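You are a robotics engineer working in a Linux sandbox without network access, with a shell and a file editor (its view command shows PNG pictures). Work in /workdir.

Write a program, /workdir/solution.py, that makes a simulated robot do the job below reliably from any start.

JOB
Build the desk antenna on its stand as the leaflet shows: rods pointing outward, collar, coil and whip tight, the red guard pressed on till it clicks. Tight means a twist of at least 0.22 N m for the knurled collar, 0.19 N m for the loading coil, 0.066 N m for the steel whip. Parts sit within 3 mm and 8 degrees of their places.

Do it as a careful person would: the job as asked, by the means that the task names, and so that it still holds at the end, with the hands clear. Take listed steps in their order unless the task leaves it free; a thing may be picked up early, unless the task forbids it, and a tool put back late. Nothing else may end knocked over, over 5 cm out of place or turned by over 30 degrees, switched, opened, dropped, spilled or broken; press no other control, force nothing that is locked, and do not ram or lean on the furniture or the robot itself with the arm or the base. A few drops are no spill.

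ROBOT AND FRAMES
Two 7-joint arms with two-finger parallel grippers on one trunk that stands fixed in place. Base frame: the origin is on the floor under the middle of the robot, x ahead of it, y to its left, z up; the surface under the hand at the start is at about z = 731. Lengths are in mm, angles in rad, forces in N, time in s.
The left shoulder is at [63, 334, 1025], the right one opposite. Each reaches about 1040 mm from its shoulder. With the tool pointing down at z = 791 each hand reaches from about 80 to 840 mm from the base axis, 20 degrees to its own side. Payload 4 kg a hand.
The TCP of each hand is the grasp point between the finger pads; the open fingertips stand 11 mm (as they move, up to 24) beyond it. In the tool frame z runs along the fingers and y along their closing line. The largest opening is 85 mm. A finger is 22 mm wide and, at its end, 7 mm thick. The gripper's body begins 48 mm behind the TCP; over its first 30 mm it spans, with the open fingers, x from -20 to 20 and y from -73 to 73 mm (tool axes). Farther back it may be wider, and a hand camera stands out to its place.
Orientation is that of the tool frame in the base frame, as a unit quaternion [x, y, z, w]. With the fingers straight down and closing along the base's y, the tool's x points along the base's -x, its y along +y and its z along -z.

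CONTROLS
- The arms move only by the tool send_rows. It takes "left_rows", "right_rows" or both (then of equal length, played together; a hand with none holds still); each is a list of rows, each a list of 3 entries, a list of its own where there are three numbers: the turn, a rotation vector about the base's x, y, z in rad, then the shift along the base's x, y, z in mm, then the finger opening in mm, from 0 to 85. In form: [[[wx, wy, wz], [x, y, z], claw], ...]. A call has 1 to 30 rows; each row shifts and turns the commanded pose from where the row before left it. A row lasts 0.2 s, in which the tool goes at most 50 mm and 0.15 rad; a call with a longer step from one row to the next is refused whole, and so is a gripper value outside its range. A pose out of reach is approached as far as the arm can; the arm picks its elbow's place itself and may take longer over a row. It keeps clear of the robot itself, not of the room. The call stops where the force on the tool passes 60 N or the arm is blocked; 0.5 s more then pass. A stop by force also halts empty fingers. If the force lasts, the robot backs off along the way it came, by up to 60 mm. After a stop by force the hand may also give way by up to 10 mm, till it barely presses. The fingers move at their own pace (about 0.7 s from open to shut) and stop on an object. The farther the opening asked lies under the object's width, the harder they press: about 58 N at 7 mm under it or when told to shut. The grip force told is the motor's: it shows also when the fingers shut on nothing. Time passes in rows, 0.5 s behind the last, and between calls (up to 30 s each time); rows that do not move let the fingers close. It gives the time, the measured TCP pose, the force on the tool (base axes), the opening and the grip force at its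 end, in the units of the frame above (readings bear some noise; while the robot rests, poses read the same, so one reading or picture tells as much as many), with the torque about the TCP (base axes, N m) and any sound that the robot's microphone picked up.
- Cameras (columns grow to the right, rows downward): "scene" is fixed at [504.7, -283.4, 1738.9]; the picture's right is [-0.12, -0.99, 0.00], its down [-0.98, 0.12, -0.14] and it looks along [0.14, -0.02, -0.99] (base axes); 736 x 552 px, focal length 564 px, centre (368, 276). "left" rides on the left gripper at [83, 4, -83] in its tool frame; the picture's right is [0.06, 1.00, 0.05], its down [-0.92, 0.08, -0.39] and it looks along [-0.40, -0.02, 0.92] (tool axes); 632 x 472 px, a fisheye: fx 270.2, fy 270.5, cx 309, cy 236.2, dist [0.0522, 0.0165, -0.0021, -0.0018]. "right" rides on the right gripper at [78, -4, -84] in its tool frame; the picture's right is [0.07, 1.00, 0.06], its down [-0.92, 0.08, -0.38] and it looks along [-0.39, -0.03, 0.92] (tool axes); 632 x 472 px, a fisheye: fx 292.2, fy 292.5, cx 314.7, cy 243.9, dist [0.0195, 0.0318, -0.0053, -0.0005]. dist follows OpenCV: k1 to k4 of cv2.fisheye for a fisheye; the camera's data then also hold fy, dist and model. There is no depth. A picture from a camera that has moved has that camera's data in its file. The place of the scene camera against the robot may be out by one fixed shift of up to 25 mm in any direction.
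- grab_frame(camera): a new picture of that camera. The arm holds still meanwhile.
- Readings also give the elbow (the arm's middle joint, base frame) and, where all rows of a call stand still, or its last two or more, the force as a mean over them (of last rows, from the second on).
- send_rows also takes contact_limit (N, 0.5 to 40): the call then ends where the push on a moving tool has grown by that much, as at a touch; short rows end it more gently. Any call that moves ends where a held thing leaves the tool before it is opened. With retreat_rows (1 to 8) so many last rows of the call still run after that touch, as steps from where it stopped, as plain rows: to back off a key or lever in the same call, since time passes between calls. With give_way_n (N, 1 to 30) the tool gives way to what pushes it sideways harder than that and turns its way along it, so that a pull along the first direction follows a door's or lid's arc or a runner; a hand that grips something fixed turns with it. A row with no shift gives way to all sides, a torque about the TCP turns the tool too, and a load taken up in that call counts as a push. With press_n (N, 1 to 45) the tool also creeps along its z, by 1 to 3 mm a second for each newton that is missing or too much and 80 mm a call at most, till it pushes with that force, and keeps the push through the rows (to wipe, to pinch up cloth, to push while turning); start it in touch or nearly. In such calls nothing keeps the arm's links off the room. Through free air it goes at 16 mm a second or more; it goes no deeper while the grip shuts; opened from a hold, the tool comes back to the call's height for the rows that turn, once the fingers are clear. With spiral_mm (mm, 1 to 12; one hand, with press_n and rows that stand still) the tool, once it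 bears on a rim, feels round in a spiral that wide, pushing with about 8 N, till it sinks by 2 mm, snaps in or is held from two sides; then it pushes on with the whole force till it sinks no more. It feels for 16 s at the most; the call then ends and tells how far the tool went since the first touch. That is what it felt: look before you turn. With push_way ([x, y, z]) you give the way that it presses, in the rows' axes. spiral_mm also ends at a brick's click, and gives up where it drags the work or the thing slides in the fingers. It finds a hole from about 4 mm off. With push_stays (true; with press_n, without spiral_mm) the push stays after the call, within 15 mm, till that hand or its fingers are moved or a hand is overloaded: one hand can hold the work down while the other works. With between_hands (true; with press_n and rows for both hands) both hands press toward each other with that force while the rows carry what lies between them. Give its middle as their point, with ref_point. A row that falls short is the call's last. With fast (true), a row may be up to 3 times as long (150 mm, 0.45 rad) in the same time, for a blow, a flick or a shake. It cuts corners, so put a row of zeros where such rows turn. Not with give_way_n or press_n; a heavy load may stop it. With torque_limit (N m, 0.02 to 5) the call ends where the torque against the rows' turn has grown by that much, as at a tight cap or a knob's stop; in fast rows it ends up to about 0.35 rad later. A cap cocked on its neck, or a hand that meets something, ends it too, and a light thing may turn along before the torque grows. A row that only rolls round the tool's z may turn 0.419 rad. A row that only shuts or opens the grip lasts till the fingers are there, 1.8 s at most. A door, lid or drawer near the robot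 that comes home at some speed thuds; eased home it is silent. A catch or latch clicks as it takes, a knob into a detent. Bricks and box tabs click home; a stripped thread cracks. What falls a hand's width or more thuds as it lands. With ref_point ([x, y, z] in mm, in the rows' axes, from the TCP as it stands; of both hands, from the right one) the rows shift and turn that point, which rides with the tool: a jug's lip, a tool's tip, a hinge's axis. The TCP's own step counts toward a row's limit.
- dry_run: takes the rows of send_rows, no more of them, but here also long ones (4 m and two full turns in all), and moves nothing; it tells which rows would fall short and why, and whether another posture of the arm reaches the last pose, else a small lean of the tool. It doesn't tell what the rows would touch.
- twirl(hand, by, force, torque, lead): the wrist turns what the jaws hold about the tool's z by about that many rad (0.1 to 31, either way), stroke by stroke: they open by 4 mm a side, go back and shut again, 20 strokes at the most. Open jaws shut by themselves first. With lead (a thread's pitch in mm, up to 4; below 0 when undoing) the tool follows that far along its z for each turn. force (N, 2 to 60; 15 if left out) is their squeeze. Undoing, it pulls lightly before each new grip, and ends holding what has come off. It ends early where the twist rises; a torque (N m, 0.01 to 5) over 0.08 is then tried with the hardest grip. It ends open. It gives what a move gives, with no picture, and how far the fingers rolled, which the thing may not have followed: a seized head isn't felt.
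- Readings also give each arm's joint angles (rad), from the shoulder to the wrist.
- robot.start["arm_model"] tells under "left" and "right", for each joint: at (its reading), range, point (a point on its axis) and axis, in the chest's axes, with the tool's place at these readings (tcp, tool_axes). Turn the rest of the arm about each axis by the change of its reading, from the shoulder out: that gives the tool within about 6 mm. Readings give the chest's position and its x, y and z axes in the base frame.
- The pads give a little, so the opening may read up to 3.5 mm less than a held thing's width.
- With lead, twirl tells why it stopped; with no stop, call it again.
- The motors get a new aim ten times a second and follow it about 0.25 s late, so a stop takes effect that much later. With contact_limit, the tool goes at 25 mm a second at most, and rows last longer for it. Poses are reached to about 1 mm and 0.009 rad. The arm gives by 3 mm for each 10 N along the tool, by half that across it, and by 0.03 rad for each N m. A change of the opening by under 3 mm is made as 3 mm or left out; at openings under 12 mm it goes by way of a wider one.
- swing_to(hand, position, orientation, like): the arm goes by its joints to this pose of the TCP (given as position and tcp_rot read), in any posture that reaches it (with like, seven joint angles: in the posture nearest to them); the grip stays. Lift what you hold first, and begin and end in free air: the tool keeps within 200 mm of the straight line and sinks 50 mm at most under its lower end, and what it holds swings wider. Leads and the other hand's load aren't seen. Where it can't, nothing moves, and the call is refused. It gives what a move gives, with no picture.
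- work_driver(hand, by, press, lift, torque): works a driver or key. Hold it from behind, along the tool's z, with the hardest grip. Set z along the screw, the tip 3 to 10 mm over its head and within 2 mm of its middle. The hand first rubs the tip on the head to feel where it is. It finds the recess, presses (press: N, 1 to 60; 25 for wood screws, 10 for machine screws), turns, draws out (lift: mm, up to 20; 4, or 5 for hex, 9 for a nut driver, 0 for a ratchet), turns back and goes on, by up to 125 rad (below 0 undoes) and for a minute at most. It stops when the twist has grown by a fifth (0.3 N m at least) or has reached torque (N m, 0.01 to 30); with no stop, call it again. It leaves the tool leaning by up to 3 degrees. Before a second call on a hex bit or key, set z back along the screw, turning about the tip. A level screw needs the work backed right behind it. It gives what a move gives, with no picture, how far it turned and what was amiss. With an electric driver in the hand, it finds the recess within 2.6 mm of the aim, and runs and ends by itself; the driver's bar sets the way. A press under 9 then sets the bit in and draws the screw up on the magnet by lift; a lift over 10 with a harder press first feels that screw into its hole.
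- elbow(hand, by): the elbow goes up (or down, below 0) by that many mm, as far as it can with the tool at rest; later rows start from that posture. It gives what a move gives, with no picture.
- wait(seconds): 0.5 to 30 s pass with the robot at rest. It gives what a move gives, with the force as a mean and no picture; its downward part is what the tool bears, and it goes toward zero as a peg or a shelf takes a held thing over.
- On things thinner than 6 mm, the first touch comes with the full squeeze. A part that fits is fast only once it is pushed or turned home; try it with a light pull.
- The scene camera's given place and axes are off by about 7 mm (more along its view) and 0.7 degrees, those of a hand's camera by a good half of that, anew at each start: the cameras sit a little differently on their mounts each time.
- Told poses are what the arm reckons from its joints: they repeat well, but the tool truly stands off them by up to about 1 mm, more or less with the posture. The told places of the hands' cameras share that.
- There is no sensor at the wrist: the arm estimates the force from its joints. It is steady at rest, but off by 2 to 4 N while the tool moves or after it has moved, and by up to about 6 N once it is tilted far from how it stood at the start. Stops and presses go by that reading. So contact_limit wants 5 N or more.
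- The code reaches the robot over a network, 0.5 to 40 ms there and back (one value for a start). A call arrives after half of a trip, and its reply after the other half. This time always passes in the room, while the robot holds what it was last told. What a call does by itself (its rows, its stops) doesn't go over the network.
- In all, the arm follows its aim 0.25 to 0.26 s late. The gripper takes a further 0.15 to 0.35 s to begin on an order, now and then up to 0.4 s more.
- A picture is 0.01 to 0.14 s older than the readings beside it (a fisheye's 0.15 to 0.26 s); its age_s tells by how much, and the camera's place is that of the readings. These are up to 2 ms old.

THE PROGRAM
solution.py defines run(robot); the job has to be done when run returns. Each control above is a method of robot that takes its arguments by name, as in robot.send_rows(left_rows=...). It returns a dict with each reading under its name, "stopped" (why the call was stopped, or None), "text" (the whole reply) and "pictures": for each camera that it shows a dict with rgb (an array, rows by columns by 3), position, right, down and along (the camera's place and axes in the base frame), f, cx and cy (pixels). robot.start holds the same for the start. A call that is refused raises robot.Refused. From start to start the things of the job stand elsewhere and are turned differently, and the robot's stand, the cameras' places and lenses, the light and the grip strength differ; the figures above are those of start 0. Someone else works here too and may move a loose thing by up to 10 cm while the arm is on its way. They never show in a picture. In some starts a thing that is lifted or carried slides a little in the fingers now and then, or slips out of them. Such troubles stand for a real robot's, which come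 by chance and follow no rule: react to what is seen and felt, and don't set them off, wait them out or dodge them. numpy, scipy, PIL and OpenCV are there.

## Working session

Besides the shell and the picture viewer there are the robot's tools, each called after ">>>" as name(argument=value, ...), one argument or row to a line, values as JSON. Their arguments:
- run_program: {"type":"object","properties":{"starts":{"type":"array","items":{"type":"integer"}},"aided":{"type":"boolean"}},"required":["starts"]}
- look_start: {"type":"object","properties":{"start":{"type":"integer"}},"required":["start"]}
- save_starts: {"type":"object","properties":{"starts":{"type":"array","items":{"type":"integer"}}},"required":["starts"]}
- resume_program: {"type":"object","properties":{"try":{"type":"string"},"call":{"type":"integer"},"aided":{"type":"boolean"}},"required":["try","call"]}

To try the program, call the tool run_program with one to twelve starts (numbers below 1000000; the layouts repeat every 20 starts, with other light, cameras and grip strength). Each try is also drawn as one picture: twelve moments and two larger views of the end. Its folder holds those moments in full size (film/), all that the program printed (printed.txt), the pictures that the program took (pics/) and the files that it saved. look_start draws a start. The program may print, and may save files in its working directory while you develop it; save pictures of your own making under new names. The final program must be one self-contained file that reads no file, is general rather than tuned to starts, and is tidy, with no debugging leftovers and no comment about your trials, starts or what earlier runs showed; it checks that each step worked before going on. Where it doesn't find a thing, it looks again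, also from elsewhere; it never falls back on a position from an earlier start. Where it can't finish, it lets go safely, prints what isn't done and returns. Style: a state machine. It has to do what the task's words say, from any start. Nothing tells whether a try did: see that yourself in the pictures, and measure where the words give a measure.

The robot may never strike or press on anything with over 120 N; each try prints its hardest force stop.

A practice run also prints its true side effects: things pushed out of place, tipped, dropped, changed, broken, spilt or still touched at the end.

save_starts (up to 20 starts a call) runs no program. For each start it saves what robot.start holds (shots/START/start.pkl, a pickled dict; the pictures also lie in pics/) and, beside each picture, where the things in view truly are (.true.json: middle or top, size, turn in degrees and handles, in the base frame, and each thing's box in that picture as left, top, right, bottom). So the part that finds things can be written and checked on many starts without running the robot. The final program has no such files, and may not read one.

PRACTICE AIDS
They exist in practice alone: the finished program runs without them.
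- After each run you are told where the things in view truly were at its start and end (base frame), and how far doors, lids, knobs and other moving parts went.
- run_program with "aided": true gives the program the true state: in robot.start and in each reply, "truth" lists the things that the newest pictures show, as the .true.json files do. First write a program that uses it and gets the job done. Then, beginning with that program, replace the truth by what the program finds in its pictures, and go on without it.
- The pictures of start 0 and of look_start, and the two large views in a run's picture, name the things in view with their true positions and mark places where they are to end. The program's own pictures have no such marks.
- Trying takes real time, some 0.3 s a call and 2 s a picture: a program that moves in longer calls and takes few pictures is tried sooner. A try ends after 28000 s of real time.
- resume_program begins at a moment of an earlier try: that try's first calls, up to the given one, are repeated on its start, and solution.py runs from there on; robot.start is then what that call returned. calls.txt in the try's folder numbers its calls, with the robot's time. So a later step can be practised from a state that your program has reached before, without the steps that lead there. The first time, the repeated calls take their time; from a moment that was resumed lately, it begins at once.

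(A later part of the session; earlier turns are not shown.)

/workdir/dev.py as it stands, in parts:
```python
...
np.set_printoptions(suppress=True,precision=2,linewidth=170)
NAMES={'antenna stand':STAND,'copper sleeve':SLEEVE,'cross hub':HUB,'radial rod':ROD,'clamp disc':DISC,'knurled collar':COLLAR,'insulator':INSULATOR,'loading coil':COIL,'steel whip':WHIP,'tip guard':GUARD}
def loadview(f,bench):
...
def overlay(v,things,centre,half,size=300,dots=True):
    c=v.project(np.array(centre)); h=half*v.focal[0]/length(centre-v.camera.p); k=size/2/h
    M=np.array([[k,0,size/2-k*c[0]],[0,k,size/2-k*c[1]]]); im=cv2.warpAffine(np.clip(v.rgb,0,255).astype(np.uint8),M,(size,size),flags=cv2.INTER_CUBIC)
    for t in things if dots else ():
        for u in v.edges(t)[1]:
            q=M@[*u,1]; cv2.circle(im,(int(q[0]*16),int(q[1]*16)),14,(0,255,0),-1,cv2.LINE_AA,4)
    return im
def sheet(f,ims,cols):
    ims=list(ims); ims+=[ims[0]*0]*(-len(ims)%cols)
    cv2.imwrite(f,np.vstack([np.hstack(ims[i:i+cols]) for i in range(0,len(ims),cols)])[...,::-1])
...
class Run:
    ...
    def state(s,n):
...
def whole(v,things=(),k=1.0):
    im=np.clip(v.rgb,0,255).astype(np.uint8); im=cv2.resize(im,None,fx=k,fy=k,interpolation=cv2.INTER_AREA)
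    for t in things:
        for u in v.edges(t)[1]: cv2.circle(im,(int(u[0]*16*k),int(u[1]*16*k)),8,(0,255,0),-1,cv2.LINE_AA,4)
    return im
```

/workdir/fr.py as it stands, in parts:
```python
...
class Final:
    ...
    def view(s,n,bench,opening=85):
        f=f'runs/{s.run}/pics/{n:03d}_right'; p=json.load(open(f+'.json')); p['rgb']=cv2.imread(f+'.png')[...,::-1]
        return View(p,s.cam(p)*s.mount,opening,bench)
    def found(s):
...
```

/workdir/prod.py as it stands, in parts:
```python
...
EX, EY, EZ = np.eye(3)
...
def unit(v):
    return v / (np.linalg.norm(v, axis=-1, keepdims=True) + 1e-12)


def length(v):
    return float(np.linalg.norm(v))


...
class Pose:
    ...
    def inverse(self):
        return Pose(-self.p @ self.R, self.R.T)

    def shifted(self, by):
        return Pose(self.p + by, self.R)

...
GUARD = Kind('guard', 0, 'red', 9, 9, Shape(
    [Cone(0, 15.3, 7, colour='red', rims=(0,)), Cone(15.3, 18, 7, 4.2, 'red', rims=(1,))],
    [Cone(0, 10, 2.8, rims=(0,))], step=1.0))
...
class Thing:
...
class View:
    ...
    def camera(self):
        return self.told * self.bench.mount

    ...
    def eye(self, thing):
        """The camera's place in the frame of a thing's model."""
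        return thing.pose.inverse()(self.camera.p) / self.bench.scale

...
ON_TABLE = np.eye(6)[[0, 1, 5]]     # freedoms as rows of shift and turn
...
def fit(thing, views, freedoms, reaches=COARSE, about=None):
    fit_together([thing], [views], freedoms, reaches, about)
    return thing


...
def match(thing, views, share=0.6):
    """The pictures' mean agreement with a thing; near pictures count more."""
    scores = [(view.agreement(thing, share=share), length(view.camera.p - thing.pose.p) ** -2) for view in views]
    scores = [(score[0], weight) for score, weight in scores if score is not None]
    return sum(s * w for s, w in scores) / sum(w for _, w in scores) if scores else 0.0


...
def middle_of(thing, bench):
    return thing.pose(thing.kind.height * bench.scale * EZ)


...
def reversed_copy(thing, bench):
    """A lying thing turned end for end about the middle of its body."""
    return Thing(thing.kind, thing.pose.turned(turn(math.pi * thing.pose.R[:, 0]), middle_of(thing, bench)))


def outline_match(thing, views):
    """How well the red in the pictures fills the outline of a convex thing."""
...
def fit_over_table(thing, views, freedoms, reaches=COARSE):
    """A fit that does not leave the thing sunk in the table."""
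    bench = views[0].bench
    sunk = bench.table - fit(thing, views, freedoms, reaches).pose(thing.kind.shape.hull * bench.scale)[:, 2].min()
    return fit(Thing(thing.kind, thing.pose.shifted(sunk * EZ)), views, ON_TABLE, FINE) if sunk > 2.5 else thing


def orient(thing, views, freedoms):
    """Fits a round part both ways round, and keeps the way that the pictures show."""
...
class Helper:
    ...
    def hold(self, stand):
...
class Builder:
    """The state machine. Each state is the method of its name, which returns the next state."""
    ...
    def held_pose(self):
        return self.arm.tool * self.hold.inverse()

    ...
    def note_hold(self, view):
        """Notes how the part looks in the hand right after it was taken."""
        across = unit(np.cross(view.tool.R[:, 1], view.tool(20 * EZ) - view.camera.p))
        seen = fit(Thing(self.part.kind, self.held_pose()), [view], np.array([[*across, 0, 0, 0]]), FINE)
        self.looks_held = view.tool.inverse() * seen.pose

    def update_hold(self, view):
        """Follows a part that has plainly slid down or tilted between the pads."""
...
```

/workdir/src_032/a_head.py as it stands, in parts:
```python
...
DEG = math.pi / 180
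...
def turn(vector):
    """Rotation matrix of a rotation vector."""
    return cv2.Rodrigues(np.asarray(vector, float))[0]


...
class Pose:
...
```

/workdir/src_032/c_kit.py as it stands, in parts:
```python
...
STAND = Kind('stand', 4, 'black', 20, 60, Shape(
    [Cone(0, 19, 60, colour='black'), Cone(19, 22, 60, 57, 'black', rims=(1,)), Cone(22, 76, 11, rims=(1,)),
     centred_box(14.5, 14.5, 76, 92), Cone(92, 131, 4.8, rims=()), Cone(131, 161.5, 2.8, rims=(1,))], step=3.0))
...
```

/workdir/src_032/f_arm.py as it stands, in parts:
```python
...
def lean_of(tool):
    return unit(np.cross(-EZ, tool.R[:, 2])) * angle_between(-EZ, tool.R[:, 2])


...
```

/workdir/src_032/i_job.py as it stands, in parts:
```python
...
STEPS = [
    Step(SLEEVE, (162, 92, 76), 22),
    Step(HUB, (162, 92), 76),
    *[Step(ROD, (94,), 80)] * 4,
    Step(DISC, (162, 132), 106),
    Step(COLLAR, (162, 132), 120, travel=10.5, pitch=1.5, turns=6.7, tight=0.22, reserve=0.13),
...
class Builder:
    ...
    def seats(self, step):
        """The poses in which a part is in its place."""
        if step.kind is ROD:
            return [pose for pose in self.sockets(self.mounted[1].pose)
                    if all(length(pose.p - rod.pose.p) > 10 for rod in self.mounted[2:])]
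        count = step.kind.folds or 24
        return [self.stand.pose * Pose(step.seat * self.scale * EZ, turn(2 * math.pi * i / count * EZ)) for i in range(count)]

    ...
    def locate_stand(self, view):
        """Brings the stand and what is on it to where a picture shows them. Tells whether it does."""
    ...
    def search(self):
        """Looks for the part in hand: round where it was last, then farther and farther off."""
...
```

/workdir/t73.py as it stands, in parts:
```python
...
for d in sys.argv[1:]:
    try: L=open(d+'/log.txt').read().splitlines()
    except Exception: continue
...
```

```bash
cd /workdir && cat > t81.py <<'E'
from fr import *
import prod
n=sys.argv[1]
F=Final('032_start'+n); b,things=F.found(); print(b.table,b.scale,F.nums[12:19])
g=[t for t in things if t.kind is GUARD][0]; print(g.pose.p,g.pose.R[:,2])
k=min(F.nums[14:16],key=lambda k:length(F.view(k,b).camera.p-g.pose.p)); v=F.view(k,b)
both=[fit_over_table(one,[v],ON_TABLE) for one in (reversed_copy(g,b),Thing(GUARD,g.pose))]
for o in both: print(k,o.pose.p,o.pose.R[:,2],'outline',outline_match(o,[v]),'match',match(o,[v]),'eye',unit(v.eye(o)))
ims=[overlay(v,[o],middle_of(o,b),18,280) for o in both]+[overlay(v,[],middle_of(o,b),18,280)]
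if n=='140':
    orient(g,[v],ON_TABLE); fit(g,[F.view(801,b,31)],ON_TABLE,(5,3,2,1.5)); w=F.view(807,b,14.3)
    class R: start=F.start
    B=Builder(R()); B.bench=b; B.part=g; B.hold=g.pose.inverse()*w.tool; Y=B.hold.R[:,1]; B.hold=B.hold.shifted(-Y*(Y@(B.hold.p-9*EZ)))
    class A: tool=w.tool
    B.arm=A; B.note_hold(w); ims=[]
    for k in (807,811,821):
        w=F.view(k,b,14.3); A.tool=w.tool; h=B.held_pose().p; B.update_hold(w); print(k,'above',h[2]-b.table-278*b.scale,'change',B.held_pose().p-h)
        ims.append(overlay(w,[Thing(GUARD,w.tool*B.looks_held)],B.held_pose()(9*EZ),18,280))
sheet(f'v/o{n}.png',ims,3)
E
python3 t81.py 153 > o1.txt & python3 t81.py 140; wait; cat o1.txt; python3 -c "
import cv2,numpy as np
cv2.imwrite('v/o.png',np.vstack([cv2.imread('v/o140.png'),cv2.imread('v/o153.png')]))"
```

```text
731.5904664845648 1.0528675834442536 [53, 56, 63, 67, 73, 76, 82]
[ 507.69 -491.46  739.75] [-0.82  0.57  0.  ]
67 [ 491.59 -480.88  739.75] [ 0.86 -0.52 -0.  ] outline 0.9222911843890905 match 0.3670495087782041 eye [0.97 0.15 0.2 ]
67 [ 506.78 -491.21  739.75] [-0.82  0.57  0.  ] outline 0.9509226309481897 match 0.4530083148574008 eye [ 0.99 -0.14 -0.08]
807 above -284.54624199199037 change [0. 0. 0.]
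811 above 19.576631146614375 change [0. 0. 0.]
821 above 11.870335962063393 change [0. 0. 0.]
737.6633690649995 0.955580668121467 [53, 57, 62, 66, 71, 80, 85]
[ 318.46 -503.17  744.72] [-0.42  0.91  0.  ]
66 [ 311.39 -486.97  744.72] [ 0.4  -0.92 -0.  ] outline 0.6976066905732557 match 0.38070440862331056 eye [ 0.96 -0.21  0.19]
66 [ 318.28 -502.67  744.72] [-0.4   0.92  0.  ] outline 0.7745464155884826 match 0.3626173331229094 eye [ 0.97  0.22 -0.06]
```

View /workdir/v/o.png

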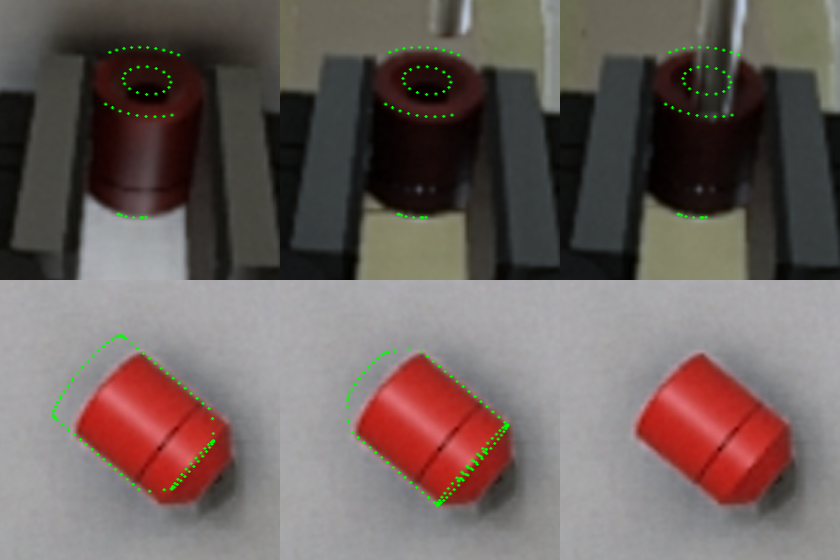

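```bash
cd /workdir && cat > t82.py <<'E'
from dev import *
import re
rows=[]
for d in sys.argv[1:]:
    try: L=open(d+'/log.txt').read()
    except Exception: continue
    m=re.search(r'^> carry guard call (\d+)(?:(?!^>).)*?^> insert guard call (\d+)',L,re.M|re.S)
    if not m: continue
    r=Run(d[5:]); a,c=map(int,m.groups()); B0=r.state(a); B=r.state(c)
    T={x['name']:np.array(x['centre']) for x in r.calls[c][2].get('truth') or []}
    if 'tip guard' not in T or 'steel whip' not in T: continue
    tool=B.arm.tool; y=tool.R[:,1]; dp=np.cross(y,EZ); dp*=np.sign(dp@tool.R[:,2]); M=np.array([dp,y])
    rows.append((round(length(lean_of(tool))/DEG*np.sign(tool.R[2,0])),d[5:].replace('_start','/'),'miss',M@(T['tip guard']-T['steel whip']),'stand before',M@(B0.stand.pose.p-T['steel whip']),'after',M@(B.stand.pose.p-T['steel whip']),'hold',M@(B.held_pose()(9*B.scale*EZ)-T['tip guard'])))
np.set_printoptions(precision=1,sign=' ',floatmode='fixed')
for x in sorted(rows,key=lambda x:x[0]): print(*x)
E
timeout 500 python3 t82.py runs/02[6-9]* runs/03[01]*
```

```text
-90 026/0 miss [-1.8  1.2] stand before [ 1.8  1.1] after [-1.2  1.7] hold [ 0.7  0.2]
-90 027/18 miss [-0.9  0.3] stand before [ 0.4 -0.1] after [-0.5  0.8] hold [ 0.3  0.2]
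-90 029/100 miss [ 0.0  0.0] stand before [-1.7 -0.7] after [-0.8  0.0] hold [-0.2 -0.2]
-80 029/114 miss [-1.1  0.5] stand before [ 1.5  2.0] after [-0.9  2.2] hold [-0.3  0.2]
-75 028/102 miss [ 0.7  1.1] stand before [-0.4  0.1] after [ 2.6  0.7] hold [ 2.0 -0.6]
-65 026/11 miss [-1.2 -0.5] stand before [ 0.2 -1.2] after [-0.9 -0.9] hold [ 0.2  0.4]
-65 026/8 miss [-0.6  0.6] stand before [ 0.3  1.0] after [ 0.9  1.7] hold [ 1.5 -0.3]
-65 030/131 miss [ 0.0 -0.1] stand before [-0.2  0.6] after [-1.0  0.6] hold [-0.4 -0.2]
-60 028/108 miss [ 0.0 -0.3] stand before [-0.8 -0.1] after [ 0.3  0.5] hold [ 0.2 -0.5]
-60 030/128 miss [ 0.9  0.2] stand before [ 0.5  0.1] after [ 1.2  0.3] hold [ 0.2 -0.7]
-55 029/109 miss [-0.6  1.0] stand before [-0.4 -0.5] after [-0.3 -0.6] hold [ 0.3 -0.2]
-55 031/129 miss [ 0.0 -0.1] stand before [ 1.2  0.8] after [-0.1  0.6] hold [-0.4  0.0]
-53 029/112 miss [ 2.2 -0.1] stand before [ 1.6 -0.2] after [ 0.9 -0.3] hold [-1.6  0.3]
-52 031/132 miss [ 1.3 -0.6] stand before [-0.2  0.6] after [-0.5  0.7] hold [-1.7  0.1]
-30 027/16 miss [ 1.0 -0.4] stand before [-0.1  1.7] after [ 0.0  2.1] hold [-0.2  0.6]
-30 029/116 miss [ 2.1  0.5] stand before [ 0.7  1.1] after [ 0.6  1.4] hold [-0.6 -0.3]
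-30 031/136 miss [ 0.1 -0.7] stand before [ 0.8 -2.7] after [ 1.0 -2.4] hold [ 0.7  0.1]
-4 028/106 miss [-1.3  0.5] stand before [-1.4  0.3] after [-0.8  0.5] hold [ 0.1 -0.1]
5 030/115 miss [ 0.2  1.0] stand before [-0.8  1.0] after [-1.2  0.7] hold [-1.3 -0.1]
38 030/120 miss [-1.8  1.5] stand before [-1.5 -0.1] after [-1.4  0.4] hold [ 0.2  0.2]
50 026/13 miss [ 0.3  1.0] stand before [ 0.4 -0.0] after [-0.7  0.5] hold [-0.5  0.4]
50 027/17 miss [ 0.0  0.1] stand before [-0.7 -1.0] after [-0.4 -0.4] hold [-0.3  0.2]
50 029/117 miss [-1.4 -0.0] stand before [ 0.4 -0.1] after [-1.2  0.4] hold [ 0.4  0.2]
50 030/124 miss [-3.6 -0.3] stand before [-0.8 -0.5] after [-2.7 -0.6] hold [ 0.8  0.5]
55 027/7 miss [ 0.8  0.1] stand before [-0.0  2.6] after [ 0.2  2.5] hold [-0.6 -0.1]
55 028/100 miss [ 0.0  0.1] stand before [ 1.2 -1.6] after [ 0.2  0.0] hold [ 0.1  0.3]
55 028/105 miss [-0.6  0.9] stand before [ 1.1 -0.3] after [-0.0  0.1] hold [ 0.3  0.0]
55 029/113 miss [-0.8 -1.0] stand before [-1.2 -0.1] after [-1.8  0.5] hold [-0.9 -0.5]
55 031/123 miss [-0.7 -0.7] stand before [-0.8 -0.4] after [-1.4 -1.0] hold [-0.5 -0.3]
55 031/127 miss [-0.9  0.8] stand before [-0.5 -1.8] after [-1.2 -1.3] hold [-0.8  0.2]
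55 031/133 miss [-1.1  1.7] stand before [ 0.0  0.5] after [-1.2  1.4] hold [-0.2 -0.4]
55 031/134 miss [-0.9  0.3] stand before [ 0.4  0.7] after [ 0.5  0.8] hold [ 1.6 -0.2]
56 030/107 miss [ 0.3  1.2] stand before [-0.5 -0.6] after [-0.2 -0.5] hold [-0.6 -0.3]
65 026/12 miss [-0.3  1.0] stand before [-1.2  0.7] after [-0.1  0.5] hold [ 0.0  0.4]
65 030/126 miss [ 0.0 -0.1] stand before [ 0.0  1.3] after [ 0.1  0.4] hold [ 0.2 -0.2]
70 028/112 miss [ 0.0 -0.1] stand before [-0.6  0.7] after [-0.2  0.5] hold [-0.5 -0.3]
75 026/2 miss [ 0.0 -0.1] stand before [ 0.1 -0.7] after [-0.9  0.0] hold [-0.8 -0.4]
75 030/122 miss [-1.0  0.0] stand before [ 1.2  1.3] after [-0.2  1.1] hold [ 1.0 -0.3]
81 027/15 miss [ 0.0  0.1] stand before [ 1.7 -0.4] after [ 0.3  0.3] hold [-0.2  0.3]
85 027/4 miss [ 0.5  1.0] stand before [-0.5 -0.1] after [ 0.9 -0.5] hold [ 0.3 -0.3]
90 027/19 miss [ 0.0  0.0] stand before [-0.2 -1.7] after [-0.5 -0.4] hold [-0.5  0.5]
90 027/3 miss [-0.7  1.2] stand before [ 0.8  0.6] after [ 0.8  0.4] hold [ 1.6 -0.3]
90 029/101 miss [ 0.6  1.0] stand before [ 0.5 -0.4] after [-0.0  0.2] hold [-0.7  0.3]
90 030/103 miss [-1.0  0.3] stand before [-0.8  0.7] after [-2.4  0.6] hold [-1.3  0.1]
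90 031/119 miss [ 0.7 -0.7] stand before [-0.0  0.6] after [-1.8  1.2] hold [-2.6  1.9]
90 031/130 miss [ 0.8 -0.5] stand before [ 1.0 -1.1] after [-0.0 -0.1] hold [ 0.6 -0.2]
91 031/121 miss [ 0.2 -1.0] stand before [-0.2 -2.2] after [-0.3 -2.0] hold [-0.6  0.1]
```

```bash
cd /workdir && cat >> t81.py <<'E'
if n=='140':
    y=w.tool.R[:,1]; dp=np.cross(y,EZ); dp*=np.sign(dp@w.tool.R[:,2]); M=np.array([dp,y])
    print('lean',length(lean_of(w.tool))/DEG,'held',B.held_pose().p,M@(B.held_pose().p-[606.3,-17.2,0]))
    for off in (0,-1,1,2):
        st=Pose(np.array([606.3,-17.2,b.table])+off*dp,turn(159*DEG*EZ)); B.stand=Thing(STAND,st); B.mounted=[]
        for s in STEPS[:-1]: B.mounted.append(Thing(s.kind,B.seats(s)[0]))
        w=F.view(811,b,14.3); A.tool=w.tool; print(off,B.locate_stand(w),M@(B.stand.pose.p-[606.3,-17.2,0]))
    cv2.imwrite('v/o.png',whole(w,[B.stand,*B.mounted],2)[:640,300:940,::-1])
E
python3 t81.py 140 | tail -5
```

```text
lean 89.87377964874788 held [ 605.65  -12.14 1036.16] [ 5.1  -3.49]
0 True [-1.5  -2.05]
-1 True [-1.49 -2.05]
1 True [-1.49 -2.05]
2 True [-1.49 -2.05]
```

View /workdir/v/o.png

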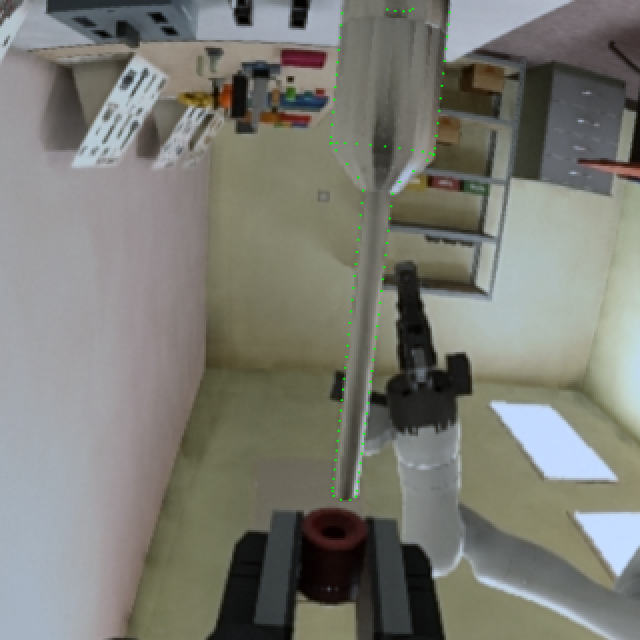

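```bash
cd /workdir && ls && wc -l src/* && cat build.sh && cat ed.py
```

```text
build.sh
cal0.npy
cal10.npy
crop.py
dev.py
devtail.py
e1.py
e10.py
e11.py
e13.py
e14.py
e15.py
e16.py
e17.py
e18.py
e19.py
e2.py
e20.py
e21.py
e22.py
e23.py
e24.py
e25.py
e26.py
e27.py
e28.py
e29.py
e3.py
e30.py
e31.py
e32.py
e4.py
e5.py
e6.py
e7.py
e8.py
e9.py
ed.py
exp.py
fin.py
fr.py
hd.py
lg.sh
lib0.py
lib1.py
m1.py
m2.py
mont.py
o1.txt
o2.txt
o3.txt
o4.txt
pics
prod.py
prof.out
runs
sh.sh
shots
showtrue.py
solution.py
src
src_020
src_028
src_029
src_032
start0
t1.py
t10.py
t11.py
t12.py
t13.py
t14.py
t15.py
t16.py
t17.py
t18.py
t19.py
t2.py
t20.py
t21.py
t22.py
t23.py
t24.py
t25.py
t26.py
t27.py
t28.py
t29.py
t3.py
t30.py
t31.py
t32.py
t33.py
t34.py
t35.py
t36.py
t37.py
t38.py
t39.py
t4.py
t40.py
t41.py
t42.py
t43.py
t44.py
t45.py
t46.py
t47.py
t48.py
t49.py
t5.py
t50.py
t51.py
t52.py
t53.py
t54.py
t55.py
t56.py
t57.py
t58.py
t59.py
t6.py
t60.py
t61.py
t62.py
t63.py
t64.py
t65.py
t66.py
t67.py
t68.py
t69.py
t7.py
t70.py
t71.py
t72.py
t73.py
t74.py
t75.py
t76.py
t77.py
t78.py
t79.py
t8.py
t80.py
t81.py
t82.py
t9.py
tw.py
unused.py
v
vis0.py
xtra1.py
    93 src/a_head.py
   128 src/b_shapes.py
    61 src/c_kit.py
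   292 src/d_sight.py
   236 src/e_find.py
   227 src/f_arm.py
   318 src/g_room.py
   142 src/h_plan.py
   927 src/i_job.py
  2424 total
#!/bin/sh
# build.sh -> prod.py ; build.sh dev [snapfile] -> solution.py with logging (optionally resuming) ; build.sh final -> solution.py = prod.py
cd /workdir; cat src/[a-z]_*.py > prod.py
[ "$1" = dev ] && cat prod.py devtail.py > solution.py
[ -n "$2" ] && echo "RESUME='/workdir/$2'" >> solution.py
[ "$1" = final ] && cp prod.py solution.py
python3 -c "import prod,solution"
def sub(f,*pairs):
    f='/workdir/src/'+f if '/' not in f else f; s=open(f).read()
    for a,b in zip(pairs[::2],pairs[1::2]):
        if isinstance(a,tuple):
            assert s.count(a[0])==1,(s.count(a[0]),a[0]); i=s.index(a[0]); j=s.index(a[1],i+1) if a[1] else len(s); s=s[:i]+b+s[j:]
        else:
            assert s.count(a)==1,(s.count(a),a); s=s.replace(a,b)
    open(f,'w').write(s)
```

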